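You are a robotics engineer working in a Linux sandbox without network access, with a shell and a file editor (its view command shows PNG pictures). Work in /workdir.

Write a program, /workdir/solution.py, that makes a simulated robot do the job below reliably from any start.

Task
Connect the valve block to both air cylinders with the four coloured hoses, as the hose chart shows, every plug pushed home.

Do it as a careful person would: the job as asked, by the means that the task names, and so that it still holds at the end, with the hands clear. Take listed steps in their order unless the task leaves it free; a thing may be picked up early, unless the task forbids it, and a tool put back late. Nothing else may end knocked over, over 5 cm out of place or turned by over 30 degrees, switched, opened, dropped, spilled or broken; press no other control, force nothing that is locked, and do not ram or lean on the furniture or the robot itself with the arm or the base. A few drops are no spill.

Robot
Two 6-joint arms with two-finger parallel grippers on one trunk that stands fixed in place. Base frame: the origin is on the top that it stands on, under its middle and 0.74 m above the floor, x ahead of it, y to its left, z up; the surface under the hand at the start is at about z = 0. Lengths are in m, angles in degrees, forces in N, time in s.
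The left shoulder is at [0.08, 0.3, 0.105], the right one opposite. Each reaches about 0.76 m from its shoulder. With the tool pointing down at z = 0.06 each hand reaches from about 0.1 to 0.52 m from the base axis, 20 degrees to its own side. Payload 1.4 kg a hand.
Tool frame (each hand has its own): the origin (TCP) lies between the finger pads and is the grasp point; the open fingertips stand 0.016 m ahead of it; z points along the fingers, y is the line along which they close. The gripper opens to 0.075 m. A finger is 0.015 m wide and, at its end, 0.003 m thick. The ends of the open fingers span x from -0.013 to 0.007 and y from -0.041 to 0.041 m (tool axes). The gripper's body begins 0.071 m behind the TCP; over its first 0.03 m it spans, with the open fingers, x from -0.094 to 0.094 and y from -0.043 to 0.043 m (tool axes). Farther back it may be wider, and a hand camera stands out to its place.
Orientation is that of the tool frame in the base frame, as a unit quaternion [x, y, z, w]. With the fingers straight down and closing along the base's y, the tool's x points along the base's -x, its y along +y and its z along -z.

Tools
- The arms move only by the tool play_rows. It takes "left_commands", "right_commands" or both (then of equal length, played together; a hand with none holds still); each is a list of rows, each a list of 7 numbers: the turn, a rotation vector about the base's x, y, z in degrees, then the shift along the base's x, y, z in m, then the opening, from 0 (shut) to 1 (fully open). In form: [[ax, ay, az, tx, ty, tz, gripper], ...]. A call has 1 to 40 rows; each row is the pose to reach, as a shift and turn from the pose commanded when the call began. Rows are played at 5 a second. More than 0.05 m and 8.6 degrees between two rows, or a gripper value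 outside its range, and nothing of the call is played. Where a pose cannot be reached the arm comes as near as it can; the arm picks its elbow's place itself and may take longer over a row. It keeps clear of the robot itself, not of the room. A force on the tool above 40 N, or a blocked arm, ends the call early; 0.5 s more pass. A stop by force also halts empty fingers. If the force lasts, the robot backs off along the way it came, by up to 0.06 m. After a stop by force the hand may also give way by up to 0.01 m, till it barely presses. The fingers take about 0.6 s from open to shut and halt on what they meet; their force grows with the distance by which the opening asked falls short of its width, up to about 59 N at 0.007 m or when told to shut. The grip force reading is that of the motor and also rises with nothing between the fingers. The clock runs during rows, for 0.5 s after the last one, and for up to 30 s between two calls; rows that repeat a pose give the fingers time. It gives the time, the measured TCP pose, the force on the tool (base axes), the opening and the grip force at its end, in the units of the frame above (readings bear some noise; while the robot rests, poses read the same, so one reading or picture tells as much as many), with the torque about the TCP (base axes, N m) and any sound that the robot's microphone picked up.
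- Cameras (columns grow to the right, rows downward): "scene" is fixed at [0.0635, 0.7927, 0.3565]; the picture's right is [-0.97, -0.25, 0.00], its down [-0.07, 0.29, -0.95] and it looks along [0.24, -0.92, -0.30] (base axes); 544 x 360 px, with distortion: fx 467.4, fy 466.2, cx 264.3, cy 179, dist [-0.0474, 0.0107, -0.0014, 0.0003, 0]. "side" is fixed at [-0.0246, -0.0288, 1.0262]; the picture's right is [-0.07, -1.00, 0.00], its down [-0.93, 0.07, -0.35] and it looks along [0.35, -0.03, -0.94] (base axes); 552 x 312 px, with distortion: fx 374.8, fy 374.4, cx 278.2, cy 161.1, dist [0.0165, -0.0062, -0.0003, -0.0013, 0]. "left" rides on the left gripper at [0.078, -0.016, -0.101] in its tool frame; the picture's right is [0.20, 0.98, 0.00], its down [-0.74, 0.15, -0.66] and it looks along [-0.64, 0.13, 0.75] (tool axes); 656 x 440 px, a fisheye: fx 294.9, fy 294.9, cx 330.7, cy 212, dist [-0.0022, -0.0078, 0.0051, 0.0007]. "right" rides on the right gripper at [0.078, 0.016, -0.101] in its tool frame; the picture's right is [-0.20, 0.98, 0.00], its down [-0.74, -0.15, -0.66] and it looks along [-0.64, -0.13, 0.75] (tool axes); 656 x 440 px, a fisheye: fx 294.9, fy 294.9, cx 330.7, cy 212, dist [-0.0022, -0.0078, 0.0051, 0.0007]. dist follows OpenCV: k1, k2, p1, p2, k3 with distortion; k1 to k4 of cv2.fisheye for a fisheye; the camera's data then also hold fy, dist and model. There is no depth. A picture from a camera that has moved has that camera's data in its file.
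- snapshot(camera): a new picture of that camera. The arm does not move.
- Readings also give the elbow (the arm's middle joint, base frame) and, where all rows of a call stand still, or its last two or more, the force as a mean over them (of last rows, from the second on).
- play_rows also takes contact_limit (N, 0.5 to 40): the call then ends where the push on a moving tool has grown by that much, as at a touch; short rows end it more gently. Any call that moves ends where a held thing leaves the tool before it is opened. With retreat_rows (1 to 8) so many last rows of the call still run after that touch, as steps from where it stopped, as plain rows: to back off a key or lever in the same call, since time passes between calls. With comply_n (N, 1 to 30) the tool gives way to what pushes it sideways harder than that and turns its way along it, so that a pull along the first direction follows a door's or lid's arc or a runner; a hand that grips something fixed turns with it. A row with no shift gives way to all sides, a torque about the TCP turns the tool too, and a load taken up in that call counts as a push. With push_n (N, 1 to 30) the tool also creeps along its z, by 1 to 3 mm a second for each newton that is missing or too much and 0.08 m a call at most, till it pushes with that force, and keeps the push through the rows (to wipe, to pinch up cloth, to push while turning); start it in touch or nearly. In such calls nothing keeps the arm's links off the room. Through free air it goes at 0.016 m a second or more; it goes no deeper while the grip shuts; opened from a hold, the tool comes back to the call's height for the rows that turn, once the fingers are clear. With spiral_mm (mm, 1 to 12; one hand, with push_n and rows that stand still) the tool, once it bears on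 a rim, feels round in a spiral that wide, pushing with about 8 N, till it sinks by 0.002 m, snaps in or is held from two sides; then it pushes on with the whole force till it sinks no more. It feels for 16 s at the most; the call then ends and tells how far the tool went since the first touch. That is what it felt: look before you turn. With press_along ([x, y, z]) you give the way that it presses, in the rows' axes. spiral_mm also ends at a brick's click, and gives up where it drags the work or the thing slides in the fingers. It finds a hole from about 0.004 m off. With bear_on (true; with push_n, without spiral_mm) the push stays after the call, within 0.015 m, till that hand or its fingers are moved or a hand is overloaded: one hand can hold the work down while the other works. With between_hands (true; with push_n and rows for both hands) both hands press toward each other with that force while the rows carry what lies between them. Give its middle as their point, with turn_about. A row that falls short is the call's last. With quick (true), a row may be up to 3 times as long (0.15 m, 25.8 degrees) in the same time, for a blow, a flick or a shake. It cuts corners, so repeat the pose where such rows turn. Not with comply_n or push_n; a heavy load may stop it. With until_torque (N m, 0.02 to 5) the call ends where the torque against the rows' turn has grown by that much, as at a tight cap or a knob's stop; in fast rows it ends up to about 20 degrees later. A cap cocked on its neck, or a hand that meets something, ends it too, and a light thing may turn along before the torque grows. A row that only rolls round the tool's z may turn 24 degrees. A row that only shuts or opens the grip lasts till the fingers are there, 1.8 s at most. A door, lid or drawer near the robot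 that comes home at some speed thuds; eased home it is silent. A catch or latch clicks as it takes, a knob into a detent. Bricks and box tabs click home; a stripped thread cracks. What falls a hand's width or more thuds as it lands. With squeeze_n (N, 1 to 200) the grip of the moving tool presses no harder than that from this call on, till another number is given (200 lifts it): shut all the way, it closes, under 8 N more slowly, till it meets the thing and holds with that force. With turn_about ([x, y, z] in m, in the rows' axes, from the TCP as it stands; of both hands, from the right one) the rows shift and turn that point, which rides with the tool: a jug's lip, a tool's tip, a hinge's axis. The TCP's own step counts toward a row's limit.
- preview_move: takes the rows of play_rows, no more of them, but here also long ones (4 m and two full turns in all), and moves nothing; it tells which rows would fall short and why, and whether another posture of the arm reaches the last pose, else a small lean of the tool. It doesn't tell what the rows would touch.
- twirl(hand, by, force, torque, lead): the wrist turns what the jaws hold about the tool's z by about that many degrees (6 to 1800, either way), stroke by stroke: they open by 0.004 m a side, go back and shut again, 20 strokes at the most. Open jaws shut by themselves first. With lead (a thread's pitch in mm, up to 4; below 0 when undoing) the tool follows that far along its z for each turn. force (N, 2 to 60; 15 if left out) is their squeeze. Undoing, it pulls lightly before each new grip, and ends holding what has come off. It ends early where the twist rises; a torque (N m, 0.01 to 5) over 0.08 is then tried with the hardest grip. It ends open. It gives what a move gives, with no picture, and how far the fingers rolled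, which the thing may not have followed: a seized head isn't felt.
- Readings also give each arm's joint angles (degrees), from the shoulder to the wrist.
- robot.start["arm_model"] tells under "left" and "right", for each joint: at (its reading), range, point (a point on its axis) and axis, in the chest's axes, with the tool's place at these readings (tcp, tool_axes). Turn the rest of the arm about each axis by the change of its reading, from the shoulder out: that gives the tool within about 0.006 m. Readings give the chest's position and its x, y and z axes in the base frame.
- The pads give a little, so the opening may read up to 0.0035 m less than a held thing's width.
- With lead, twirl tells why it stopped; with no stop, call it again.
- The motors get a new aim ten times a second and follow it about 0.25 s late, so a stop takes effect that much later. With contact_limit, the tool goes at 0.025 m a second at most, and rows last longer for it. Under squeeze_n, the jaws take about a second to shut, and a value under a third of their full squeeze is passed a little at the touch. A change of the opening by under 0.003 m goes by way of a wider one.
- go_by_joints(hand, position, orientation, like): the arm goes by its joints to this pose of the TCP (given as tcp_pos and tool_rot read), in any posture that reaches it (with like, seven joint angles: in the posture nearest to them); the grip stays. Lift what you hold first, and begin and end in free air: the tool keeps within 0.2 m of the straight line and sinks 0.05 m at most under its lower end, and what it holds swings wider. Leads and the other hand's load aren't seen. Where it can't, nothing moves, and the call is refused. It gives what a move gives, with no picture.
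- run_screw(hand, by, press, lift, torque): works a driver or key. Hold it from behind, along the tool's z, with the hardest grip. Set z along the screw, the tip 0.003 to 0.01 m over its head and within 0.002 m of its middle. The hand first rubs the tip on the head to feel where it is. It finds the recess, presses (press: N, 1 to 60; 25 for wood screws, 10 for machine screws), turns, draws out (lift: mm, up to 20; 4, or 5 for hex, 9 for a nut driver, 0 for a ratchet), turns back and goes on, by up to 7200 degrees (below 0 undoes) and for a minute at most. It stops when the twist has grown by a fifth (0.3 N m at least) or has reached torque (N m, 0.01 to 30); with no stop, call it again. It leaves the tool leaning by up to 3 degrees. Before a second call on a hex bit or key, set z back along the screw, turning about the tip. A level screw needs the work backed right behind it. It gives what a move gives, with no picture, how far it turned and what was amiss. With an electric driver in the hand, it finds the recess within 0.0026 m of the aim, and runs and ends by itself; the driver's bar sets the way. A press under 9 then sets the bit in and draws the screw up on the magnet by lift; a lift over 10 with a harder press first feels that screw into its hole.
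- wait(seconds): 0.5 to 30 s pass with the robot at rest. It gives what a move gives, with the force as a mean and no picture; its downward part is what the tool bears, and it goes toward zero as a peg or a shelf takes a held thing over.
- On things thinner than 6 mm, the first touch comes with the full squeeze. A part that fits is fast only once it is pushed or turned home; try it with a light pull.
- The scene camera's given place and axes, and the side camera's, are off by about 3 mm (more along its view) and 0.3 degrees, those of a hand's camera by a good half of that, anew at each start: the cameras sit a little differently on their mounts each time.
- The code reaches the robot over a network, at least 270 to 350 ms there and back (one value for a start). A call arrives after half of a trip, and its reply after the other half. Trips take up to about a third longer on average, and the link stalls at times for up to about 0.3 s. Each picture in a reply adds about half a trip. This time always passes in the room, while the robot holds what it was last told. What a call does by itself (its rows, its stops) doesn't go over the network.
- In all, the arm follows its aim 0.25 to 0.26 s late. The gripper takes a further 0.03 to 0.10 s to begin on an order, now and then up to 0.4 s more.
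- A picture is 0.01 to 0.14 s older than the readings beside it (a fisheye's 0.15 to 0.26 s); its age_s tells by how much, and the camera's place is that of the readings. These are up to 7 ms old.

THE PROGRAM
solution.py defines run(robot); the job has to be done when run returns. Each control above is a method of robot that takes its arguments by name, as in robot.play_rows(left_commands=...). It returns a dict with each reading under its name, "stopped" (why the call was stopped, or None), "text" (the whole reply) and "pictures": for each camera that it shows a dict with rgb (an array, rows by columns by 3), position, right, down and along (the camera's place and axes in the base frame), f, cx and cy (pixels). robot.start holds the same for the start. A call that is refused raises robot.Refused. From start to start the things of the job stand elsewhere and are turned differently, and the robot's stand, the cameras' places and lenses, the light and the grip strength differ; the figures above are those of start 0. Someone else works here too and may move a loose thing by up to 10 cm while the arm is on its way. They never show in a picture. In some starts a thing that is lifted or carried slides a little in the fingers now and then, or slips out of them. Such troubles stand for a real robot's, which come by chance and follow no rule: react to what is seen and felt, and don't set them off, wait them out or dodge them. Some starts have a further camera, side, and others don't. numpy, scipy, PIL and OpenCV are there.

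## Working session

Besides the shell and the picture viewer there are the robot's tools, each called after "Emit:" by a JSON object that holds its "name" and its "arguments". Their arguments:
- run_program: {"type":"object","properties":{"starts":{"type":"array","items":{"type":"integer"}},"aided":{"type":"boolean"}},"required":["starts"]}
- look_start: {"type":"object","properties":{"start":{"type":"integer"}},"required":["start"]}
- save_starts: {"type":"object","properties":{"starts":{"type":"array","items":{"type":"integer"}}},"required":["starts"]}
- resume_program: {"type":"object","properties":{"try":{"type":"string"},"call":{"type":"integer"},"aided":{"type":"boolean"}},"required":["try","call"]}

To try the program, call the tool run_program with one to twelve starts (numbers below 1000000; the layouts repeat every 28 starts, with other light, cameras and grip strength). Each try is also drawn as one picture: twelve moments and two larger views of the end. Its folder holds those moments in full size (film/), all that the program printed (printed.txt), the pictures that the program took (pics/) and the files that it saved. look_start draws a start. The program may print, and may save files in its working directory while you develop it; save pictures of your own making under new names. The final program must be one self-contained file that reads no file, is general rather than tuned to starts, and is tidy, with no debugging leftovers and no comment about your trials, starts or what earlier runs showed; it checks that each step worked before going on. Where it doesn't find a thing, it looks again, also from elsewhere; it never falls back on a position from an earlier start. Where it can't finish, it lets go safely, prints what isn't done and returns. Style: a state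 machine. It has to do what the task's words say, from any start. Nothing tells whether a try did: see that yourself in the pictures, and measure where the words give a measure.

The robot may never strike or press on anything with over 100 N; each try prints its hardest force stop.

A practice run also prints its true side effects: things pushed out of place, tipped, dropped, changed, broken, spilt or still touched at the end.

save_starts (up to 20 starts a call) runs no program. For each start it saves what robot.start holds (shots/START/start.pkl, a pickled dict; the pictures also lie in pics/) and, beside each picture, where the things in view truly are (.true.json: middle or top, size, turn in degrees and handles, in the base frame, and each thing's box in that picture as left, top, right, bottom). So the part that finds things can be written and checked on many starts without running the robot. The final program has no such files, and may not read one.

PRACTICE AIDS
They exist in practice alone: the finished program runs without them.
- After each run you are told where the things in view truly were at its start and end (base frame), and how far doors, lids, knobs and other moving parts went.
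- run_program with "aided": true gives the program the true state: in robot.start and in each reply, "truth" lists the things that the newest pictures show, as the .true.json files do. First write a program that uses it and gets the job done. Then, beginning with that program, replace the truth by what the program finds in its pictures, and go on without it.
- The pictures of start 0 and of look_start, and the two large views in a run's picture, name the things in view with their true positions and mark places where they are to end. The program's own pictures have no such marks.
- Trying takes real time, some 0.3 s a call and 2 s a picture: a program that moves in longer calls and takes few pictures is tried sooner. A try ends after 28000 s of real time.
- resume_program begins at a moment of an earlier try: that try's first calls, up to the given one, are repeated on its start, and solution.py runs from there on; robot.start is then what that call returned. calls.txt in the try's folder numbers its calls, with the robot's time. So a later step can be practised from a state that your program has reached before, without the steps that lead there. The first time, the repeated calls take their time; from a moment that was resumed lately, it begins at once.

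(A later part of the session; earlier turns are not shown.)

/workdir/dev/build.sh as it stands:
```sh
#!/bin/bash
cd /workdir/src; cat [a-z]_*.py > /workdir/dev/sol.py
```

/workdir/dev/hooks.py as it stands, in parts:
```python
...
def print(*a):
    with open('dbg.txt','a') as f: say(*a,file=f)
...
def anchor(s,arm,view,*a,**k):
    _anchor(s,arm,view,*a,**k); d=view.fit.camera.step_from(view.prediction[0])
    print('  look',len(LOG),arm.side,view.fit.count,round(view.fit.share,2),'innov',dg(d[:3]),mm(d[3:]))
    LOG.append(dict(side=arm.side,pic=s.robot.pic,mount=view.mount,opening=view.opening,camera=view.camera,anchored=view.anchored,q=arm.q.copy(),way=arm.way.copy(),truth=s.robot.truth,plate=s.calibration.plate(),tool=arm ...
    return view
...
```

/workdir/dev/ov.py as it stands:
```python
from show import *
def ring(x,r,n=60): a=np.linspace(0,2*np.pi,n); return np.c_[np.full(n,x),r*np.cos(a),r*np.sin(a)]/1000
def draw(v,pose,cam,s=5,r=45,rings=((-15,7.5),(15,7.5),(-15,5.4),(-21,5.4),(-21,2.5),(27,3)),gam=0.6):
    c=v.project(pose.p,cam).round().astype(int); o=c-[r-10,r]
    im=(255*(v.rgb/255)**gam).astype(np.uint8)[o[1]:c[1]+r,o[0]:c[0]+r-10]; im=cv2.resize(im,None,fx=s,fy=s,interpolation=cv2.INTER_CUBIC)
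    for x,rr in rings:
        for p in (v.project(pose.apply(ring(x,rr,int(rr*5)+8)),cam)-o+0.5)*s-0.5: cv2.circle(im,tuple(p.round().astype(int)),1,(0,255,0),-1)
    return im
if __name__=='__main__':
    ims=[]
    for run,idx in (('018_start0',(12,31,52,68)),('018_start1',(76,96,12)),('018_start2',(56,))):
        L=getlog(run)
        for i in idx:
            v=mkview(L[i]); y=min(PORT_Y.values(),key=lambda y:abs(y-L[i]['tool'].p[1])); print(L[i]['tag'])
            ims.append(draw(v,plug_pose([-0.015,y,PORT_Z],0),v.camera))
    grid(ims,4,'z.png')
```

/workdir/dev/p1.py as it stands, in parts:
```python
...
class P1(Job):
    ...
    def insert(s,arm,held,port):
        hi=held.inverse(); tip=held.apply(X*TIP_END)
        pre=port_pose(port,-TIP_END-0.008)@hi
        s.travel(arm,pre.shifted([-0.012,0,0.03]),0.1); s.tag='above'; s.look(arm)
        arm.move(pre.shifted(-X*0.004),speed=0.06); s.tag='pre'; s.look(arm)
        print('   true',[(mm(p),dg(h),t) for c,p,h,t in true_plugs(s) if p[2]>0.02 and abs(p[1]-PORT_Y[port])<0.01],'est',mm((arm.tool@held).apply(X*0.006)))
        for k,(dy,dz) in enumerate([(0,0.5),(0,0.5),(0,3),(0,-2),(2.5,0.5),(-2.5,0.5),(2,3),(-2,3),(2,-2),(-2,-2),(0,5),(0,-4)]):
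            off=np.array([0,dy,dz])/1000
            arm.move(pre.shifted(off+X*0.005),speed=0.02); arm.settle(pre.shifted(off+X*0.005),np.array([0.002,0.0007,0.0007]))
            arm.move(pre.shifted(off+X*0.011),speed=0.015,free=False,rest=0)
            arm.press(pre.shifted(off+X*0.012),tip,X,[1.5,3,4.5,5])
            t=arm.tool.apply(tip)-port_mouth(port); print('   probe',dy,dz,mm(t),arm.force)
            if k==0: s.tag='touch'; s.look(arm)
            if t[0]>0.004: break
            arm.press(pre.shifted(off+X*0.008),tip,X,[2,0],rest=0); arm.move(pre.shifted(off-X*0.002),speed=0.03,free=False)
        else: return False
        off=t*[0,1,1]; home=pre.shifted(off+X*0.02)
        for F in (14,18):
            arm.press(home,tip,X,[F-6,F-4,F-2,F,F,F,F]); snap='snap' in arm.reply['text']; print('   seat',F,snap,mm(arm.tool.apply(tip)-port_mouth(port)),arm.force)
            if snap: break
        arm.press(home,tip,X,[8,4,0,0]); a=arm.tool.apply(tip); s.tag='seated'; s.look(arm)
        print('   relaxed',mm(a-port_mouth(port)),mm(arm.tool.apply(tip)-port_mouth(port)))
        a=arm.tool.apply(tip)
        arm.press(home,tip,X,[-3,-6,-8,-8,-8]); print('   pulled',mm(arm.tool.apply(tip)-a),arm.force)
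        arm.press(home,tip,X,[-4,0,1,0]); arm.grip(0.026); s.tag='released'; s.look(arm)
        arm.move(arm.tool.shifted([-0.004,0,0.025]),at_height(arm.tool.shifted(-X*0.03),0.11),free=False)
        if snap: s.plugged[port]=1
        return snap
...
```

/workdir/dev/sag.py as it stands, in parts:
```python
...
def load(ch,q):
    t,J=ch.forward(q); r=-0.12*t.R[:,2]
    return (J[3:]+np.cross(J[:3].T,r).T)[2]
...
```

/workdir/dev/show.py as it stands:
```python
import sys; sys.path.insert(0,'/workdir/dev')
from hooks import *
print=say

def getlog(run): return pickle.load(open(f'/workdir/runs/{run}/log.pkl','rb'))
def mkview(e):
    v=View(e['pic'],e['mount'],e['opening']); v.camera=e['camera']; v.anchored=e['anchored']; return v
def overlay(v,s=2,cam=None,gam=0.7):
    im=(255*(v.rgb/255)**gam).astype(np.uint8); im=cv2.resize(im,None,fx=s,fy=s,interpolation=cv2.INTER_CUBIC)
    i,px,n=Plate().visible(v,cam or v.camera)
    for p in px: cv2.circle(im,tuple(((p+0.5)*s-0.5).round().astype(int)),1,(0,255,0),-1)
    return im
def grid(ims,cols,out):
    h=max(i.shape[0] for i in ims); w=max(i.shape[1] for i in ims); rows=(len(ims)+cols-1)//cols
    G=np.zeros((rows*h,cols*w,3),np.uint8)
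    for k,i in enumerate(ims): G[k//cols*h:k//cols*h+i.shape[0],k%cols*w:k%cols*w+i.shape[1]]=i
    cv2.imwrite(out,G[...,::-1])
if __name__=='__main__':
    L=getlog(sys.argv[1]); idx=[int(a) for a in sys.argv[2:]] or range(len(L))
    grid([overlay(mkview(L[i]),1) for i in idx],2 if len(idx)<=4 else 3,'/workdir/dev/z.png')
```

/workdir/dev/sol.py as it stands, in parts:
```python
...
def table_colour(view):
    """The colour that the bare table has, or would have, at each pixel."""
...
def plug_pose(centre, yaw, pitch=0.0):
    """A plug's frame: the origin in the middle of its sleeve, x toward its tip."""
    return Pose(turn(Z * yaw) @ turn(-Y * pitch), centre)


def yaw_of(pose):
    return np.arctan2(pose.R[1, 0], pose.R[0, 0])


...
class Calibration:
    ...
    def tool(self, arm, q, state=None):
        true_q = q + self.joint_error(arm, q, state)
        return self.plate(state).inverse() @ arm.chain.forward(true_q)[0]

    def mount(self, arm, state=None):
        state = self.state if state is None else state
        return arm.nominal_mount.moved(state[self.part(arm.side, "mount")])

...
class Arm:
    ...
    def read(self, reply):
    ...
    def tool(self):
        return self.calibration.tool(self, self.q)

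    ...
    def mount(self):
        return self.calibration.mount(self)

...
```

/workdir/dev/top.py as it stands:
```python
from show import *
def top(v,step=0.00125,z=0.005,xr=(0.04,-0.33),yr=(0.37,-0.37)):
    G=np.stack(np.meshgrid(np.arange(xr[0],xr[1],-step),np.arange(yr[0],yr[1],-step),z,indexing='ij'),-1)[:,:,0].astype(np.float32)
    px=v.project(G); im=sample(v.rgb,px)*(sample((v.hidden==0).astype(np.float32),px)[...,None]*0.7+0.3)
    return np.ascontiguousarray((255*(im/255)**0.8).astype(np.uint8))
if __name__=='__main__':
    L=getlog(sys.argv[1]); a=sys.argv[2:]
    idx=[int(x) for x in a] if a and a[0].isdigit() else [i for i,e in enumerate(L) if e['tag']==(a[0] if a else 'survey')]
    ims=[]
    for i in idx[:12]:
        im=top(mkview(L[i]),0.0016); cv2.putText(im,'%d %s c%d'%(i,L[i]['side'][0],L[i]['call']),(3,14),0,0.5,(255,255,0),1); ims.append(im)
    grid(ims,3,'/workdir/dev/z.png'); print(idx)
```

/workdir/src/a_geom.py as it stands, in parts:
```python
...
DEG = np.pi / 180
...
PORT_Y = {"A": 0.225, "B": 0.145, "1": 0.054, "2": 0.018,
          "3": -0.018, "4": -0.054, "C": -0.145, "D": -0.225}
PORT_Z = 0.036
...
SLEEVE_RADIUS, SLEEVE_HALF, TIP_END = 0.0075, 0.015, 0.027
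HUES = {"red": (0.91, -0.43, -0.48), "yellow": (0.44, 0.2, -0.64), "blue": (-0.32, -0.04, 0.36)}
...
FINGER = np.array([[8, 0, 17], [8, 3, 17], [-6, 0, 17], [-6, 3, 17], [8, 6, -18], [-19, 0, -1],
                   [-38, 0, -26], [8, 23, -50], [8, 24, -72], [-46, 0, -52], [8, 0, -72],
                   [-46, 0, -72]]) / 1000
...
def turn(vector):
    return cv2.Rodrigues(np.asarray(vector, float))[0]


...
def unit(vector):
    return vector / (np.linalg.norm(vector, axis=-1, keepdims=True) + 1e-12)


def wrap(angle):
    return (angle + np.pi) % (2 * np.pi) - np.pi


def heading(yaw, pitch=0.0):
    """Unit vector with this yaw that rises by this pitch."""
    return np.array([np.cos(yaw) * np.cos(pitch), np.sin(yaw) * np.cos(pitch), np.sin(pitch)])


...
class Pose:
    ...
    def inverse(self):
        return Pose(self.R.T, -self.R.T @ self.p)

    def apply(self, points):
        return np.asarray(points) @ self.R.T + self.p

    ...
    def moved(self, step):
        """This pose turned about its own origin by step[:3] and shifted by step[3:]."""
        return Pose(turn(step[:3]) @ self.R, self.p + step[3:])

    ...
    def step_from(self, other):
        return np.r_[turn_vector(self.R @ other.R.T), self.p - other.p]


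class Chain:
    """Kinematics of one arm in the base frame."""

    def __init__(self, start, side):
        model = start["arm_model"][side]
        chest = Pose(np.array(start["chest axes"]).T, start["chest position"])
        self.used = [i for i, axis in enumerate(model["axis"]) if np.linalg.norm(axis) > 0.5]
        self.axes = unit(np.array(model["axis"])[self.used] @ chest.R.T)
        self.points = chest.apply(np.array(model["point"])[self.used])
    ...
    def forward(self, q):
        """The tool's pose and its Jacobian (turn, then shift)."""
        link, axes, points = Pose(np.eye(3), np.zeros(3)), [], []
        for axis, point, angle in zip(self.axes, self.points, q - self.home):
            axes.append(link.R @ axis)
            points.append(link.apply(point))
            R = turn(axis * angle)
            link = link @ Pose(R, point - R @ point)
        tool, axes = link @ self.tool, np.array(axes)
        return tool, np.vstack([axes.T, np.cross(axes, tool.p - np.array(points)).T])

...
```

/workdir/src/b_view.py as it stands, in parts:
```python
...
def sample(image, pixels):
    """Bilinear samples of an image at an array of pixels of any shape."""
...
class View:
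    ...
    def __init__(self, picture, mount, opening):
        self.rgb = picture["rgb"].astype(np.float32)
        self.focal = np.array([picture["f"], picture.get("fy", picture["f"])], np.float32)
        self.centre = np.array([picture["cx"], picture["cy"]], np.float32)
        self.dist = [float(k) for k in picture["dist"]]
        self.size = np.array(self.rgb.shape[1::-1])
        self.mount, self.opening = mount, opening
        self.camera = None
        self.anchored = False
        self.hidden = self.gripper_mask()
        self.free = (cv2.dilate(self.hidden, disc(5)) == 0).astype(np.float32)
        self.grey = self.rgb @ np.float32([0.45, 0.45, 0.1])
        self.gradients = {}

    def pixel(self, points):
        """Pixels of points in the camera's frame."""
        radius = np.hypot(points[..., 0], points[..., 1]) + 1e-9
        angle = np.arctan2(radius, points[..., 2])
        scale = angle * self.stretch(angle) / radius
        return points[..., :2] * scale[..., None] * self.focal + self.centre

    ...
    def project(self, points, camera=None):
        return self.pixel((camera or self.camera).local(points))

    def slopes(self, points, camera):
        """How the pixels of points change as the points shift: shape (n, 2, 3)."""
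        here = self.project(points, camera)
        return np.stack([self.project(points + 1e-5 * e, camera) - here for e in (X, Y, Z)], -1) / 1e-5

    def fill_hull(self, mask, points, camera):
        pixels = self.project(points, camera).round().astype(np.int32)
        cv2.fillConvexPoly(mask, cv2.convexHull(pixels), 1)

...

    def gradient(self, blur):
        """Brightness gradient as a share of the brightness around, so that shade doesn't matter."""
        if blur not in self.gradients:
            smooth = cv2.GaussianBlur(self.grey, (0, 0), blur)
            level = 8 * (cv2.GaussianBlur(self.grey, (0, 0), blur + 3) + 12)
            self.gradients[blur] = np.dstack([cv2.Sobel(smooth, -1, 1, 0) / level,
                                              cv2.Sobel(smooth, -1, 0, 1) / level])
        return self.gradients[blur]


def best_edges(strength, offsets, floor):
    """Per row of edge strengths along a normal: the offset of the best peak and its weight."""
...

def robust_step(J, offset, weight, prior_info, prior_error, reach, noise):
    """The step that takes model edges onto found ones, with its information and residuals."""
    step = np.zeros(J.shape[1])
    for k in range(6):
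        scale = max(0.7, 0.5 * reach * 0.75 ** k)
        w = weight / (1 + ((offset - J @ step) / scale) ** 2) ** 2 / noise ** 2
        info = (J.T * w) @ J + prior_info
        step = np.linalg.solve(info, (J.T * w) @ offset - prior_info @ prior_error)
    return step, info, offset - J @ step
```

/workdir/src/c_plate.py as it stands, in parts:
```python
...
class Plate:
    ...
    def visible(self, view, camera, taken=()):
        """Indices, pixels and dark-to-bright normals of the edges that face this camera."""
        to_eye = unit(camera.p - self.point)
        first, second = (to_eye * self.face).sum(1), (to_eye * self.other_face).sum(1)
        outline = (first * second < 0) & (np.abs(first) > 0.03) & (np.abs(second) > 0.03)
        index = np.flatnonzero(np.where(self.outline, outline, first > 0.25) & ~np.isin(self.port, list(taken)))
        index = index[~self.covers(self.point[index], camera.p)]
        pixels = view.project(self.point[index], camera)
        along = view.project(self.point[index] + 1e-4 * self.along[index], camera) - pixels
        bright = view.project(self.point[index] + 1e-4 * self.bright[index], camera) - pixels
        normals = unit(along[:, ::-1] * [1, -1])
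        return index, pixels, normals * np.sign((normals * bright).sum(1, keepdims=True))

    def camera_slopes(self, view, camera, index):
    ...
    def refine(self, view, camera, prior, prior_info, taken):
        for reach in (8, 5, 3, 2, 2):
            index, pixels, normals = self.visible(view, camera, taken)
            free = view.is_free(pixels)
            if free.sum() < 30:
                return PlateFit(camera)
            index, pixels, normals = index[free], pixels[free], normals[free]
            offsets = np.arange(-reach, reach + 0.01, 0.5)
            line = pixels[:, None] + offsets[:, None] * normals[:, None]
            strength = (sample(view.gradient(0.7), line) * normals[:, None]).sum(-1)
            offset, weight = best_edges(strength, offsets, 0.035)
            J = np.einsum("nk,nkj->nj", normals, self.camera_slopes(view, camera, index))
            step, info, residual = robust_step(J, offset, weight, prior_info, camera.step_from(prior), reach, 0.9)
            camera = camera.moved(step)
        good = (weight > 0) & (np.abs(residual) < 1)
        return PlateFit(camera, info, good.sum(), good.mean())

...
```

View /workdir/dev/z.png

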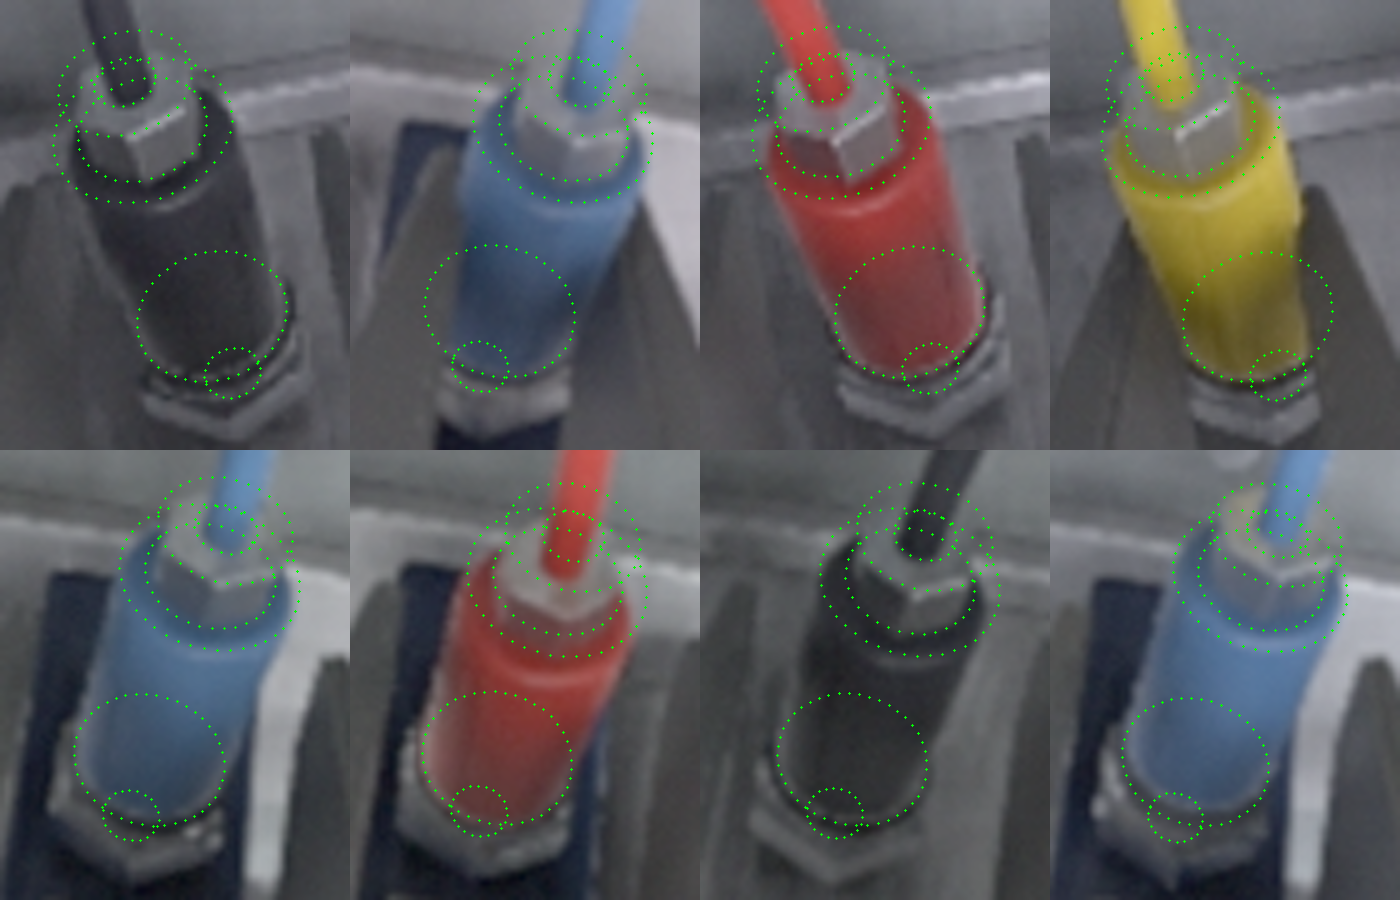

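```bash
cd /workdir && python3 - <<'E'
s=open('src/b_view.py').read()
s=s.replace('''        self.grey = self.rgb @ np.float32([0.45, 0.45, 0.1])
''','')
s=s.replace('''    def gradient(self, blur):
        """Brightness gradient as a share of the brightness around, so that shade doesn't matter."""
        if blur not in self.gradients:
            smooth = cv2.GaussianBlur(self.grey, (0, 0), blur)
            level = 8 * (cv2.GaussianBlur(self.grey, (0, 0), blur + 3) + 12)
            self.gradients[blur] = np.dstack([cv2.Sobel(smooth, -1, 1, 0) / level,
                                              cv2.Sobel(smooth, -1, 0, 1) / level])
        return self.gradients[blur]
''','''    def gradient(self, blur, mix=(0.45, 0.45, 0.1)):
        """Brightness gradient as a share of the brightness around, so that shade doesn't matter."""
        if (blur, mix) not in self.gradients:
            grey = self.rgb @ np.float32(mix)
            smooth = cv2.GaussianBlur(grey, (0, 0), blur)
            level = 8 * (cv2.GaussianBlur(grey, (0, 0), blur + 3) + 12)
            self.gradients[blur, mix] = np.dstack([cv2.Sobel(smooth, -1, 1, 0) / level,
                                                   cv2.Sobel(smooth, -1, 0, 1) / level])
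        return self.gradients[blur, mix]

    def edges(self, points, along, bright, camera):
        """Pixels and dark-to-bright normals of edges, given the way along each and its bright side."""
        pixels = self.project(points, camera)
        normals = unit((self.project(points + 1e-4 * along, camera) - pixels)[:, ::-1] * [1, -1])
        bright = self.project(points + 1e-4 * bright, camera) - pixels
        return pixels, normals * np.sign((normals * bright).sum(1, keepdims=True))
''')
s=s.replace('''def robust_step(''','''def seek_edges(gradient, pixels, normals, reach, floor):
    offsets = np.arange(-reach, reach + 0.01, 0.5)
    line = pixels[:, None] + offsets[:, None] * normals[:, None]
    return best_edges((sample(gradient, line) * normals[:, None]).sum(-1), offsets, floor)


def robust_step(''')
open('src/b_view.py','w').write(s)
s=open('src/c_plate.py').read()
s=s.replace('''        pixels = view.project(self.point[index], camera)
        along = view.project(self.point[index] + 1e-4 * self.along[index], camera) - pixels
        bright = view.project(self.point[index] + 1e-4 * self.bright[index], camera) - pixels
        normals = unit(along[:, ::-1] * [1, -1])
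        return index, pixels, normals * np.sign((normals * bright).sum(1, keepdims=True))
''','''        return index, *view.edges(self.point[index], self.along[index], self.bright[index], camera)
''')
s=s.replace('''            offsets = np.arange(-reach, reach + 0.01, 0.5)
            line = pixels[:, None] + offsets[:, None] * normals[:, None]
            strength = (sample(view.gradient(0.7), line) * normals[:, None]).sum(-1)
            offset, weight = best_edges(strength, offsets, 0.035)
''','''            offset, weight = seek_edges(view.gradient(0.7), pixels, normals, reach, 0.035)
''')
open('src/c_plate.py','w').write(s)
E
cat > src/d_vheld.py <<'E'


class HeldPlug:
    """A plug between the fingers, seen from behind, with its pose in the camera's frame."""

    # The colour channels in which each sleeve is darkest.
    DARKEST = {"red": (0, 0.5, 0.5), "yellow": (0, 0, 1), "blue": (1, 0, 0), "black": (0.45, 0.45, 0.1)}
    # Arcs of the sleeve's two rims, the nut and the hose: x, radius, angles, 1 if bright outside.
    ARCS = ((-0.0143, 0.0073, (-45, -32, -20, 200, 212, 225), 1),
            (0.0145, 0.0073, range(42, 140, 12), 1),
            (-0.015, 0.005, range(30, 151, 24), -1),
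            (-0.02, 0.0025, range(10, 171, 40), 1))

    def __init__(self, colour, pose):
        self.colour, self.pose = colour, pose
        self.share = 0.0

    def outline(self, pose):
        """Points on the plug's edges, with the way along each edge and toward its bright side."""
        axis = pose.R[:, 0]
        side = unit(np.cross(pose.p, axis))
        near = np.cross(side, axis)
        edges = [(x * axis + sign * SLEEVE_RADIUS * side, axis, sign * side)
                 for x in np.linspace(-0.012, 0.008, 7) for sign in (-1, 1)]
        for x, radius, angles, bright in self.ARCS:
            for angle in np.radians(angles):
                out = np.cos(angle) * side + np.sin(angle) * near
                edges.append((x * axis + radius * out, np.cross(axis, out), bright * out))
        points, along, bright = (np.array(column) for column in zip(*edges))
        return points + pose.p, along, bright

    def likely_poses(self, view, visible):
        """The ways in which the plug may have slid and pitched that best suit the picture."""
        across = self.pose.R[:, 1]
        slide = unit(np.cross(across, self.pose.p))
        points, along, bright = self.outline(self.pose)
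        normals = view.edges(points, along, bright, IDENTITY)[1]
        gradient = view.gradient(1.2, self.DARKEST[self.colour]) * visible[..., None]
        slides, guesses = np.arange(-0.009, 0.0091, 0.0006), []
        for pitch in np.arange(-24, 25, 3) * DEG:
            turned = (points - self.pose.p) @ turn(across * pitch).T + self.pose.p
            found = sample(gradient, view.pixel(turned + slides[:, None, None] * slide))
            score = np.clip((found * normals).sum(-1), -0.04, 0.08).sum(1)
            guesses.append((score.max(), self.pose.moved(np.r_[across * pitch, slides[score.argmax()] * slide])))
        return [pose for _, pose in sorted(guesses, key=lambda guess: -guess[0])[:3]]

    def refine(self, view, visible, pose, info):
        gradient = view.gradient(0.7, self.DARKEST[self.colour])
        for reach in (4, 3, 2):
            points, along, bright = self.outline(pose)
            pixels, normals = view.edges(points, along, bright, IDENTITY)
            offset, weight = seek_edges(gradient, pixels, normals, reach, 0.025)
            seen = sample(visible, pixels) > 0.5
            shift = np.einsum("nk,nkj->nj", normals, view.slopes(points, IDENTITY))
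            J = np.c_[np.cross(points - pose.p, shift), shift]
            step, _, residual = robust_step(J, offset, weight * seen, info, pose.step_from(self.pose), reach, 1.0)
            pose = pose.moved(step)
        return (weight * (np.abs(residual) < 1))[seen].sum() / max(seen.sum(), 25), pose

    def fit(self, view, spread):
        """Finds the plug anew; the spread says how far it may have moved, in the plug's own axes."""
        axes = np.kron(np.eye(2), self.pose.R)
        info = axes @ np.diag(np.asarray(spread) ** -2.0) @ axes.T
        visible = np.ones(view.free.shape, np.uint8)
        half = abs(view.mount.R[1] @ self.pose.p + view.mount.p[1] + 0)
        for sign in (-1, 1):
            shifted = (FINGER + Y * (SLEEVE_RADIUS + 0.0005)) * [1, sign, 1] + Y * view.mount.apply(self.pose.p)[1]
            mask = np.zeros_like(visible); view.fill_hull(mask, shifted, view.mount); visible &= 1 - mask
        visible = visible.astype(np.float32)
        fits = [self.refine(view, visible, pose, info) for pose in [self.pose] + self.likely_poses(view, visible)]
        self.share, pose = max(fits, key=lambda fit: fit[0])
        self.visible = visible
        return pose
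E
sed -i 's/^class Chain:/IDENTITY = Pose(np.eye(3), np.zeros(3))\n\n\nclass Chain:/; s/link, axes, points = Pose(np.eye(3), np.zeros(3)), \[\], \[\]/link, axes, points = IDENTITY, [], []/' src/a_geom.py
bash dev/build.sh; cd dev; cat > h1.py <<'E'
from ov import *
import re
def colour_of(v,pose):
    r=sample(v.rgb,v.pixel(pose.apply(np.array([[-0.006,0,0.0075],[-0.009,0,0.0075]])))).mean(0); t=r/r.mean()-1
    return 'black' if np.linalg.norm(t)<0.2 else max(HUES,key=lambda c:t@unit(np.array(HUES[c])))
ims=[]
for run in sys.argv[1:]:
    L=getlog(run); H=None
    for i,e in enumerate(L):
        if e['tag'] not in('grip','lift','above','pre','touch','seated') or e['opening']<0.01: continue
        v=mkview(e); tool=v.camera@v.mount.inverse()
        if e['tag']=='grip':
            yaw=np.arctan2(-tool.R[0,1],tool.R[1,1]); pl=plug_pose(np.r_[(tool.p+0.004*heading(yaw))[:2],0.0075],yaw)
            p=v.camera.inverse()@pl; H=HeldPlug(colour_of(v,p),p); H.pose=H.fit(v,[0.1*DEG,3*DEG,1*DEG,0.004,0.002,0.0007]); ref=H.pose; print(); print(run[4:],i,H.colour,round(H.share,2),mm((v.mount@H.pose).p),dg(np.arcsin((v.camera@H.pose).R[2,0])),dg(wrap(yaw_of(v.camera@H.pose)-yaw)),end=' | '); p=H.pose
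        else:
            p=H.fit(v,[0.1*DEG,8*DEG,0.3*DEG,0.002,0.0002,0.002]); d=ref.inverse()@p
            print(e['tag'][:2],round(H.share,2),*mm(d.p)[[0,2]],round(np.degrees(np.arcsin(d.R[2,0]))),end=' | ')
            if e['tag'] in('touch','seated'):
                t=(v.camera@p).apply(X*TIP_END); t0=(v.camera@ref).apply(X*TIP_END); y=min(PORT_Y.values(),key=lambda y:abs(y-t[1])); print('TIP',mm(t-[0,y,PORT_Z]),end=' | ')
        if e['tag']=='pre':
            im=draw(v,p,IDENTITY,s=3,r=42,rings=()); c=v.pixel(p.p).round().astype(int); o=c-[32,42]
            pts=v.pixel(H.outline(p)[0])
            for q,f in zip(pts,sample(H.visible,pts)>0.5): cv2.circle(im,tuple(((q-o+0.5)*3-0.5).round().astype(int)),1,(0,255,0) if f else (255,0,255),-1)
            ims.append(im)
grid(ims[:21],7,'z.png')
E
python3 h1.py 018_start0 018_start1 018_start2 | sed 's/  */ /g'
```

```text
start0 6 blue 0.66 [ 1.7 -0.9 10.6] -1.49 0.08 | li 0.67 -0.1 0.1 0 | ab 0.74 0.4 -0.2 0 | pr 0.72 0.9 -0.6 0 | to 0.59 0.0 -0.1 -1 | TIP [ 5.2 -0.4 -2.5] | se 0.64 1.1 0.6 5 | TIP [15.4 -0.4 0.9] | 
start0 16 black 0.54 [ 0.4 -1.1 10.7] -1.38 0.18 | li 0.65 0.6 -0.3 0 | ab 0.58 0.7 -0.5 0 | pr 0.65 0.9 -0.6 0 | to 0.59 0.4 -0.6 -1 | TIP [ 5.7 -0.5 -2.9] | se 0.62 0.9 0.5 5 | TIP [15.4 -0.6 0.8] | 
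start0 26 blue 0.57 [ 1.2 0.6 10.1] -1.67 -0.22 | li 0.63 0.2 -0.2 0 | ab 0.6 0.0 -0.1 0 | pr 0.63 0.1 -0.2 0 | to 0.6 -0.6 -0.1 0 | TIP [ 4.2 0.7 -1.5] | se 0.57 0.6 0.7 4 | TIP [14.6 0.8 1.2] | 
start0 36 blue 0.59 [ 2.4 -0.3 10.7] -1.6 0.23 | li 0.63 -0.2 -1.3 9 | ab 0.64 0.7 -0.4 0 | pr 0.62 0.4 -0.3 0 | to 0.49 0.9 3.6 16 | TIP [ 0.8 1.4 10.5] | se 0.56 0.7 0.7 4 | TIP [14.7 -0.3 1.1] | 
start0 46 red 0.6 [ 0.5 -0.3 12. ] -1.52 0.17 | li 0.74 1.1 -0.7 0 | ab 0.72 1.1 -0.7 0 | pr 0.63 0.9 -0.6 0 | to 0.6 0.4 -0.6 -1 | TIP [ 7.1 -0.5 -3.4] | se 0.65 1.1 0.4 4 | TIP [16.6 -0.6 0.1] | 
start0 56 yellow 0.69 [ 1.1 0.8 10.3] -1.12 -0.15 | li 0.63 0.7 -0.2 0 | 
start0 63 yellow 0.56 [ 3.6 -0.6 14.4] -0.74 0.04 | li 0.77 1.4 -1.0 1 | ab 0.66 0.7 -0.5 0 | pr 0.67 0.8 -0.8 0 | to 0.59 0.7 -0.8 -1 | TIP [ 2.9 -1.2 -1.5] | se 0.63 1.3 0.4 4 | TIP [16.9 -1.1 0.1] | 
start1 6 black 0.63 [ 1.3 -0.5 9.5] -2.15 -0.23 | li 0.65 0.5 -0.3 0 | ab 0.72 0.5 -0.2 -1 | pr 0.65 0.4 -0.3 0 | to 0.65 -0.0 -0.2 -1 | TIP [ 4.5 0.4 -2.2] | se 0.63 0.7 0.6 4 | TIP [14.7 0.4 1. ] | 
start1 20 black 0.52 [ 0.5 -0.5 10.7] -1.3 -0.04 | li 0.56 0.2 -0.2 0 | ab 0.59 0.5 -0.4 0 | pr 0.63 0.5 -0.5 0 | to 0.59 0.5 -0.4 -1 | TIP [ 1.7 6.3 -0.6] | 
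start1 30 black 0.5 [-0.1 -0.7 11.2] -7.69 -0.02 | li 0.67 0.9 -0.3 -3 | ab 0.48 0.1 1.1 2 | pr 0.46 0.1 -0.6 -2 | to 0.6 0.8 1.7 5 | TIP [ 8.9 -1. 1.7] | se 0.59 0.5 1.1 3 | TIP [12.2 -1.1 -0.2] | 
start1 46 blue 0.51 [ 2.4 0.3 14.4] -2.45 0.02 | li 0.65 0.4 -0.1 0 | ab 0.7 0.3 -0.1 -1 | pr 0.68 0.2 -0.1 -1 | to 0.69 0.2 -0.3 1 | TIP [ 18.6 -16.9 30.9] | se 0.73 0.3 -0.3 1 | TIP [12.5 17.6 32. ] | 
start1 60 blue 0.56 [-10.2 -0.8 13.5] -0.32 -0.27 | li 0.58 0.6 -0.6 -4 | ab 0.59 -0.0 -0.4 -2 | pr 0.54 0.5 -0.7 -3 | to 0.55 0.6 -1.0 -3 | TIP [ 0.1 -3.8 -1.8] | se 0.56 0.7 -1.0 -2 | TIP [ 0.1 -2.3 -5.1] | 
start1 70 blue 0.64 [ 5.4 0.2 10. ] -2.35 0.01 | li 0.52 -0.2 0.1 -1 | ab 0.52 -0.1 0.2 0 | pr 0.67 0.3 -0.3 -1 | to 0.55 0.3 -0.2 -1 | TIP [ 4.2 0.5 -2.1] | se 0.62 1.5 0.5 4 | TIP [14.9 0.4 1.2] | 
start1 80 red 0.57 [ 2.4 -0.3 11. ] -1.48 -0.01 | li 0.64 0.8 -0.5 0 | ab 0.71 0.6 -0.2 -1 | pr 0.77 0.5 -0.2 -1 | to 0.77 0.4 -0.2 -1 | TIP [ 2.4 1.2 -0. ] | se 0.73 0.5 -0.3 -1 | TIP [ 2.1 1.1 -0.6] | 
start1 90 red 0.6 [ 3.1 0.1 10.3] -4.69 0.21 | li 0.7 0.7 -0.4 0 | ab 0.56 0.7 -0.5 0 | pr 0.67 0.9 -0.6 0 | to 0.67 0.3 -0.6 -1 | TIP [ 7. 1.2 -3.4] | se 0.65 0.6 0.6 3 | TIP [16.5 0.5 -0.4] | 
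start1 106 yellow 0.64 [ 1.7 0.2 11.8] -0.97 0.04 | li 0.79 1.2 -0.6 1 | ab 0.66 0.8 -0.4 1 | pr 0.72 0.8 -0.4 0 | to 0.7 0.4 -0.3 0 | TIP [2.6 0.3 1.6] | se 0.55 -0.5 -0.0 1 | TIP [ 1.7 2. -1. ] | 
start2 6 black 0.63 [ 2.2 1.3 12.9] -1.13 -0.13 | li 0.79 0.5 -0.4 0 | ab 0.75 0.1 -0.1 0 | pr 0.78 0.4 -0.3 0 | to 0.74 0.7 -0.6 0 | TIP [ 2.8 -0.2 -0.9] | se 0.7 0.3 -0.5 -1 | TIP [11.7 0.6 -3.6] | 
start2 18 blue 0.52 [ 4.1 1.4 11.6] -2.37 0.21 | li 0.59 -0.0 -0.0 0 | ab 0.59 0.5 -0.0 -1 | pr 0.57 0.2 -0.1 0 | to 0.55 -0.4 0.2 0 | TIP [-1.9 -6.6 4.4] | se 0.69 0.5 1.4 6 | TIP [12.7 0.2 2.3] | 
start2 50 blue 0.42 [ 5.2 0.6 11.9] -0.05 0.25 | li 0.52 0.2 0.2 -2 | ab 0.51 0.0 0.2 -2 | pr 0.48 -0.0 0.2 -2 | to 0.48 -0.1 -0.2 -1 | TIP [ 4.8 -0. -1.6] | se 0.56 0.7 1.7 6 | TIP [12.1 -0.1 3.4] | 
start2 68 red 0.37 [ 3.9 -1.3 12.1] -0.37 -0.22 | li 0.48 -0.1 0.1 -1 | ab 0.61 0.1 0.1 -1 | pr 0.58 0.2 0.0 -1 | to 0.55 0.2 -0.1 -1 | TIP [ 0.4 -1.2 -0.3] | se 0.49 0.3 -0.2 -1 | TIP [ 2.5 0.3 -2. ] | 
```

View /workdir/dev/z.png

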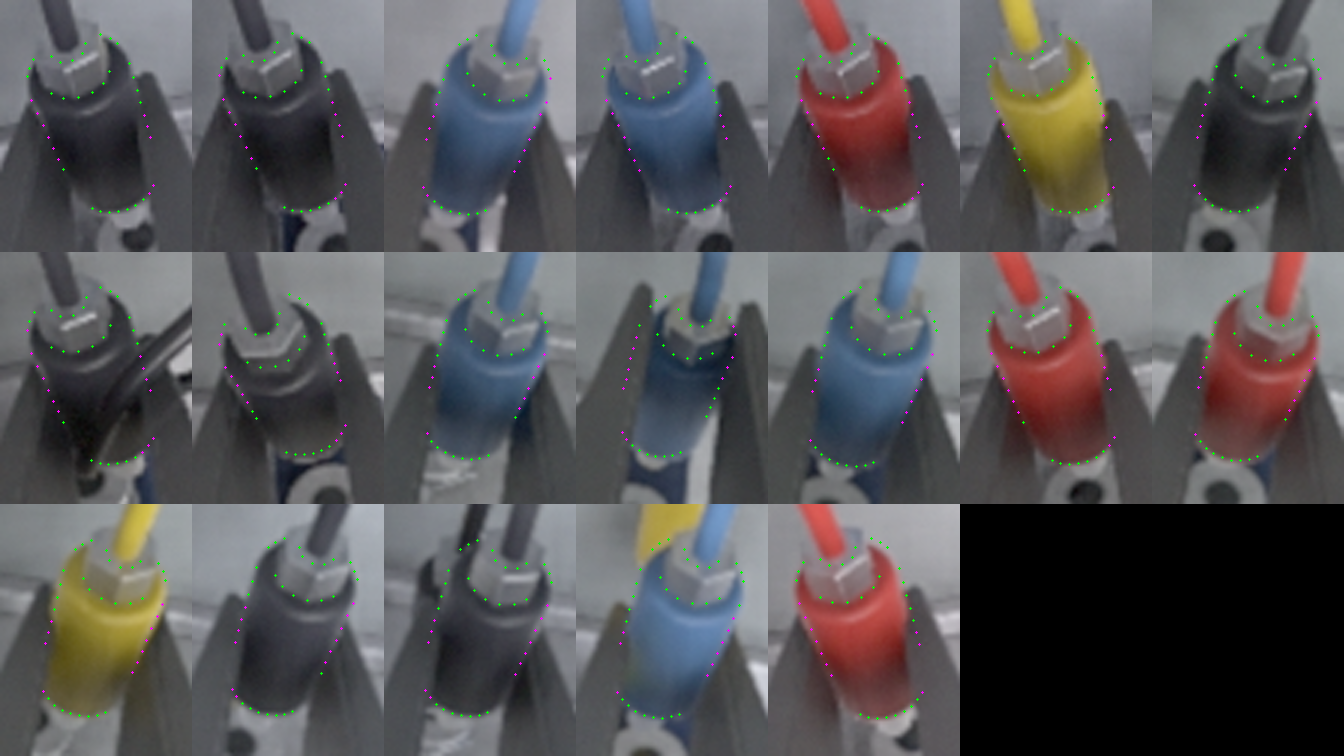

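```bash
cd /workdir/dev; cat > h2.py <<'E'
from ov import *
def colour_of(v,pose):
    r=sample(v.rgb,v.pixel(pose.apply(np.array([[-0.006,0,0.0075],[-0.009,0,0.0075]])))).mean(0); t=r/r.mean()-1
    return 'black' if t[0]>-0.2 and np.linalg.norm(t)<0.3 else max(HUES,key=lambda c:t@unit(np.array(HUES[c])))
R={}
def resid(H,v,p,key):
    pts,al,br=H.outline(p); px,n=v.edges(pts,al,br,IDENTITY); off,w=seek_edges(v.gradient(0.7,H.DARKEST[H.colour]),px,n,3.5,0.025)
    ok=(w>0.3)&(sample(H.visible,px)>0.5); R.setdefault(key,[]).append(np.where(ok,off,np.nan))
for run in sys.argv[1:]:
    L=getlog(run); H=None
    for i,e in enumerate(L):
        v=mkview(e); tool=v.camera@v.mount.inverse()
        if e['tag']=='grip' and e['opening']>0.01:
            yaw=np.arctan2(-tool.R[0,1],tool.R[1,1]); pl=plug_pose(np.r_[(tool.p+0.004*heading(yaw))[:2],0.0075],yaw)
            p=v.camera.inverse()@pl; H=HeldPlug(colour_of(v,p),p); H.pose=H.fit(v,[0.1*DEG,3*DEG,1*DEG,0.004,0.002,0.0007])
            q=v.camera@H.pose; H.pose=v.camera.inverse()@plug_pose(np.r_[q.p[:2],0.0075],yaw_of(q)); info=np.kron(np.eye(2),H.pose.R); info=info@np.diag(np.array([0.01*DEG,0.01*DEG,1*DEG,0.004,0.002,0.00001])**-2.0)@info.T
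            H.pose=H.refine(v,H.visible,H.pose,info)[1]
            resid(H,v,H.pose,'grip'); resid(H,mkview(L[i+1]),H.pose,'lift')
        if e['tag']=='released' and H:
            y=min(PORT_Y.values(),key=lambda y:abs(y-e['tool'].p[1])); p=v.camera.inverse()@plug_pose([-0.015,y,PORT_Z],0)
            if abs(e['tool'].p[0]+0.019)<0.006: H.visible=np.ones_like(H.visible); resid(H,v,p,'rel')
for k,r in R.items():
    r=np.array(r); m=np.nanmedian(r,0).round(1); print(k,len(r)); j=14; print(' sides',m[:14:2],m[1:14:2])
    for a in HeldPlug.ARCS: n=len(a[2]); print(' ',a[:2],m[j:j+n],np.nanstd(r,0)[j:j+n].round(1),np.isfinite(r[:,j:j+n]).mean().round(1)); j+=n
E
python3 h2.py 018_start0 018_start1 018_start2 2>/dev/null
```

```text
grip 20
 sides [ 0.1  0.1 -1.3 -0.5 -2.4 -2.  -1.2] [ 0.2 -0.6 -1.7 -1.4 -0.7 -1.6 -1.7]
  (-0.0143, 0.0073) [ 2.5  0.  -1.4 -0.9 -0.9 -0.6] [1.7 1.6 1.3 1.1 1.2 2. ] 0.7
  (0.0145, 0.0073) [-1.  -0.5 -0.3 -0.1 -0.3 -0.1 -0.3 -0.9 -1.1] [0.9 0.8 0.6 0.7 0.6 0.8 1.  1.  0.9] 0.8
  (-0.015, 0.005) [-0.3 -0.7 -1.6 -1.4 -0.8 -0.2] [1.5 0.9 0.8 0.6 0.9 1.4] 0.9
  (-0.02, 0.0025) [-2.2 -1.2 -0.6  0.3 -0.3] [1.3 1.4 0.7 1.6 1.4] 0.9
lift 20
 sides [ 0.2  0.1 -1.1 -1.4 -1.9 -0.9 -1.3] [ 0.6  0.4 -1.  -1.1 -1.2 -1.4 -2. ]
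  (-0.0143, 0.0073) [-0.7 -1.  -1.3 -1.1 -1.  -0.7] [1.5 1.3 1.  0.9 1.4 1.6] 0.9
  (0.0145, 0.0073) [-0.4 -0.3 -0.1 -0.1 -0.2 -0.1 -0.3 -0.9 -1.2] [0.9 0.8 0.8 0.7 0.7 0.8 1.  1.  1.2] 0.9
  (-0.015, 0.005) [-0.4 -0.4 -1.6 -1.4 -0.5 -0.4] [1.2 1.  0.7 0.8 1.  1.3] 0.9
  (-0.02, 0.0025) [-2.  -1.4 -0.6 -0.1 -0.4] [1.1 1.3 0.7 1.7 1.9] 0.9
rel 16
 sides [-0.7 -0.7 -0.7 -0.8 -0.8 -0.9 -1.1] [-1.2 -1.7 -1.5 -1.5 -1.9 -2.1 -2.5]
  (-0.0143, 0.0073) [-0.7 -1.7 -2.2 -1.1 -0.1 -0.4] [1.6 1.6 1.2 1.6 1.7 2. ] 0.6
  (0.0145, 0.0073) [2.  2.1 2.3 2.3 2.  2.  1.8 1.8 1.8] [2.1 2.  2.  2.  2.1 1.9 2.1 1.9 1.8] 0.9
  (-0.015, 0.005) [ 0.4  0.  -0.7 -0.7 -0.1  0. ] [0.8 1.8 1.6 1.2 1.6 1.2] 0.8
  (-0.02, 0.0025) [-2.4 -1.5 -1.  -0.8 -1.3] [0.6 1.3 1.3 1.1 1.4] 0.8
```

```bash
cd /workdir; python3 - <<'E'
s=open('src/d_vheld.py').read()
s=s.replace('''    ARCS = ((-0.0143, 0.0073, (-45, -32, -20, 200, 212, 225), 1),
            (0.0145, 0.0073, range(42, 140, 12), 1),
            (-0.015, 0.005, range(30, 151, 24), -1),
            (-0.02, 0.0025, range(10, 171, 40), 1))''','''    ARCS = ((-0.0143, 0.0069, (-40, -27, -15, 195, 207, 220), 1),
            (0.0147, 0.0071, range(42, 140, 12), 1),
            (-0.0143, 0.0051, range(30, 151, 24), -1),
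            (-0.02, 0.0021, range(10, 171, 40), 1))''')
s=s.replace("sign * SLEEVE_RADIUS * side, axis","sign * 0.0072 * side, axis")
open('src/d_vheld.py','w').write(s)
E
bash dev/build.sh; cd dev; python3 h2.py 018_start0 018_start1 018_start2 2>/dev/null | head -12;  python3 h1.py 018_start0 018_start1 018_start2 | sed 's/  */ /g; s/| se.*//'
```

```text
grip 20
 sides [ 0.2 -0.4 -1.5 -0.5 -1.7 -0.5 -0.2] [ 0.  -0.7 -1.6 -1.6 -2.3 -1.1 -1.1]
  (-0.0143, 0.0069) [ 0.8 -0.1 -0.6 -0.3 -0.1 -0.2] [0.5 1.  0.8 0.6 0.9 1. ] 0.7
  (0.0147, 0.0071) [-0.1 -0.2 -0.1 -0.  -0.1 -0.1 -0.1 -0.5 -0.2] [0.6 0.7 0.6 0.8 1.  1.  0.9 1.  1.2] 0.8
  (-0.0143, 0.0051) [ 0.4 -0.1 -0.3 -0.2  0.2  0.2] [0.9 0.4 0.6 0.5 0.5 1.2] 0.9
  (-0.02, 0.0021) [-0.8 -0.2 -0.  -0.2 -0.5] [0.5 0.7 0.6 1.2 1. ] 0.9
lift 20
 sides [ 0.3  0.4 -1.2 -1.1 -1.9 -1.8 -1. ] [-0.1  0.1 -1.1 -1.3 -1.7 -1.3 -1.6]
  (-0.0143, 0.0069) [-0.2 -0.7 -0.6 -0.6 -0.7 -0.8] [0.8 1.2 0.5 0.4 0.9 0.5] 0.8
  (0.0147, 0.0071) [-0.1 -0.1 -0.1 -0.1 -0.1 -0.1 -0.4 -0.5 -0.4] [1.2 0.7 1.  0.8 0.7 1.  0.9 1.  1.5] 0.8
  (-0.0143, 0.0051) [ 0.4  0.1 -0.3 -0.3  0.   0.3] [0.6 0.5 0.8 0.6 0.6 1. ] 0.9
  (-0.02, 0.0021) [-1.  -0.5 -0.1 -0.3 -0.6] [0.5 0.5 0.7 1.1 0.8] 1.0

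start0 6 blue 0.81 [ 2.2 -0.8 10.4] 0.38 0.15 | li 0.88 0.4 -0.3 0 | ab 0.86 0.5 -0.4 0 | pr 0.83 0.8 -0.6 0 | to 0.89 0.4 -0.5 0 | TIP [ 5.1 -0.3 -1.7] 
start0 16 black 0.74 [ 0.7 -1.1 10.6] 0.27 0.19 | li 0.87 0.4 -0.3 1 | ab 0.78 0.5 -0.4 1 | pr 0.85 1.0 -0.8 1 | to 0.84 0.5 -0.7 0 | TIP [ 5.4 -0.5 -2.1] 
start0 26 blue 0.7 [ 1.5 0.7 10. ] -0.32 -0.4 | li 0.92 0.6 -0.5 1 | ab 0.71 0.5 -0.4 0 | pr 0.8 0.7 -0.5 0 | to 0.79 0.6 -0.6 0 | TIP [ 5. 0.6 -1.6] 
start0 36 blue 0.74 [ 2.6 0. 10.7] -0.5 0.14 | li 0.81 0.4 -0.3 1 | ab 0.82 0.5 -0.3 0 | pr 0.84 0.7 -0.6 0 | to 0.81 0.6 -0.6 0 | TIP [ 0.9 1.8 -0.8] 
start0 46 red 0.79 [ 0.9 -0.2 11.9] 0.03 0.08 | li 0.86 0.8 -0.5 0 | ab 0.91 0.9 -0.6 0 | pr 0.89 0.9 -0.7 0 | to 0.91 0.6 -0.8 -1 | TIP [ 6.9 -0.4 -2.6] 
start0 56 yellow 0.6 [ 1.4 0.7 10.1] 0.14 -0.26 | li 0.64 0.2 0.0 0 | 
start0 63 yellow 0.72 [ 4. 0.1 14.4] 1.07 0.22 | li 0.88 -0.1 0.1 1 | ab 0.7 -0.5 0.4 0 | pr 0.78 -0.3 0.0 -1 | to 0.75 -0.0 -0.3 -1 | TIP [ 1.9 -0.4 -0. ] 
start1 6 black 0.89 [ 1.6 -0.6 9.3] -0.59 -0.3 | li 0.82 0.3 -0.3 0 | ab 0.79 0.4 -0.3 0 | pr 0.86 0.5 -0.4 0 | to 0.86 0.5 -0.6 0 | TIP [ 4.7 0.2 -1.6] 
start1 20 black 0.79 [ 0.8 -0.4 10.5] 0.14 -0.1 | li 0.8 0.3 -0.3 0 | ab 0.78 0.6 -0.6 0 | pr 0.83 0.6 -0.6 0 | to 0.85 0.6 -0.7 0 | TIP [1.5 6.4 0.2] | 
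start1 30 black 0.89 [-0.4 -0.5 11.2] -8.35 -0.26 | li 0.81 0.0 -0.3 -1 | ab 0.79 -0.5 -0.2 -2 | pr 0.84 -0.2 -0.4 -2 | to 0.84 -0.2 -0.3 -2 | TIP [ 7.5 -0.9 -3.4] 
start1 46 blue 0.63 [ 2.9 0.4 14.1] -1.11 -0.08 | li 0.75 0.3 -0.1 0 | ab 0.82 0.3 -0.2 0 | pr 0.76 0.1 -0.1 -1 | to 0.85 0.6 -0.6 1 | TIP [ 18.4 -16.8 31.6] 
start1 60 blue 0.74 [-10.1 -0.4 13.5] -0.07 -0.54 | li 0.74 0.1 -0.6 -3 | ab 0.78 0.2 -0.4 -2 | pr 0.63 0.0 -0.5 -3 | to 0.66 0.2 -0.7 -3 | TIP [-0.4 -3.4 -1.6] 
start1 70 blue 0.79 [ 5.4 0. 10.2] -1.11 0.18 | li 0.64 0.5 -0.3 0 | ab 0.75 0.6 -0.3 0 | pr 0.91 0.6 -0.5 0 | to 0.78 0.2 -0.3 0 | TIP [ 4.2 0.4 -1.4] 
start1 80 red 0.75 [ 2.9 -0.2 10.8] 0.15 0.02 | li 0.77 0.6 -0.4 0 | ab 0.83 0.4 -0.3 0 | pr 0.82 0.5 -0.3 0 | to 0.83 0.4 -0.4 0 | TIP [1.9 1.3 1.1] 
start1 90 red 0.79 [ 3.6 -0.1 10. ] -3.09 0.22 | li 0.78 0.1 -0.0 0 | ab 0.68 0.4 -0.3 0 | pr 0.74 0.2 -0.2 0 | to 0.73 -0.1 -0.3 -1 | TIP [ 6. 1. -2.4] 
start1 106 yellow 0.82 [ 2.2 0.1 11.5] 0.42 0.03 | li 0.8 0.8 -0.4 1 | ab 0.76 0.2 -0.2 1 | pr 0.83 0.7 -0.4 0 | to 0.75 0.4 -0.2 0 | TIP [2.1 0.2 2.4] 
start2 6 black 0.78 [ 2.8 1.3 12.5] 0.67 -0.19 | li 0.87 0.6 -0.4 0 | ab 0.91 0.4 -0.3 0 | pr 0.9 0.5 -0.4 0 | to 0.91 0.6 -0.5 0 | TIP [ 2. -0.2 0.1] 
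start2 18 blue 0.76 [ 4.4 1.5 11.6] -0.97 0.25 | li 0.84 0.0 -0.1 0 | ab 0.71 0.2 -0.2 0 | pr 0.81 -0.1 0.0 0 | to 0.69 -0.2 0.1 0 | TIP [-1.9 -6.5 5. ] 
start2 50 blue 0.24 [ 5.9 -1.2 11.7] 0.74 0.19 | li 0.21 2.5 2.7 -15 | ab 0.24 0.1 0.3 -1 | pr 0.21 2.2 2.7 -15 | to 0.34 4.1 5.2 -4 | TIP [ 8.2 -1.9 2.4] 
start2 68 red 0.21 [ 3.3 0.3 12.3] 0.03 -0.04 | li 0.21 -0.2 -0.0 -1 | ab 0.23 1.4 1.3 -16 | pr 0.22 -0.1 -0.0 0 | to 0.36 3.6 5.1 -2 | TIP [4.4 0.5 4.6] 
```

```bash
cd /workdir/dev; cat > lay.py <<'E'
from top import *
S=pickle.load(open('set.pkl','rb')); ims={}
for e in S:
    k=int(e['run'].split('start')[1])%28
    if e['tag']=='survey' and e['anchored']:
        v=mkview(e); st=0.0021
        G=np.stack(np.meshgrid(np.arange(0.02,-0.37,-st),np.arange(0.36,-0.36,-st),0.004,indexing='ij'),-1)[:,:,0].astype(np.float32)
        px=v.project(G); w=sample(v.free,px)/np.linalg.norm(G-v.camera.p,axis=-1)**8
        im=sample((v.rgb+6)/table_colour(v),px)*170
        a=ims.setdefault(k,[0,1e-9]); a[0]=a[0]+im*w[...,None]; a[1]=a[1]+w
out=[]
for k in sorted(ims):
    im=np.ascontiguousarray(np.clip(ims[k][0]/ims[k][1][...,None],0,255).astype(np.uint8))
    for y in PORT_Y.values(): cv2.circle(im,(int((0.36-y)/st),int(0.02/st)),2,(0,160,0),-1)
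    cv2.putText(im,str(k),(3,175),0,0.6,(0,0,0),2); im[-1]=0; im[:,-1]=0; out.append(im)
grid(out,4,'z.png')
E
python3 lay.py
```

```text
(no output)
```

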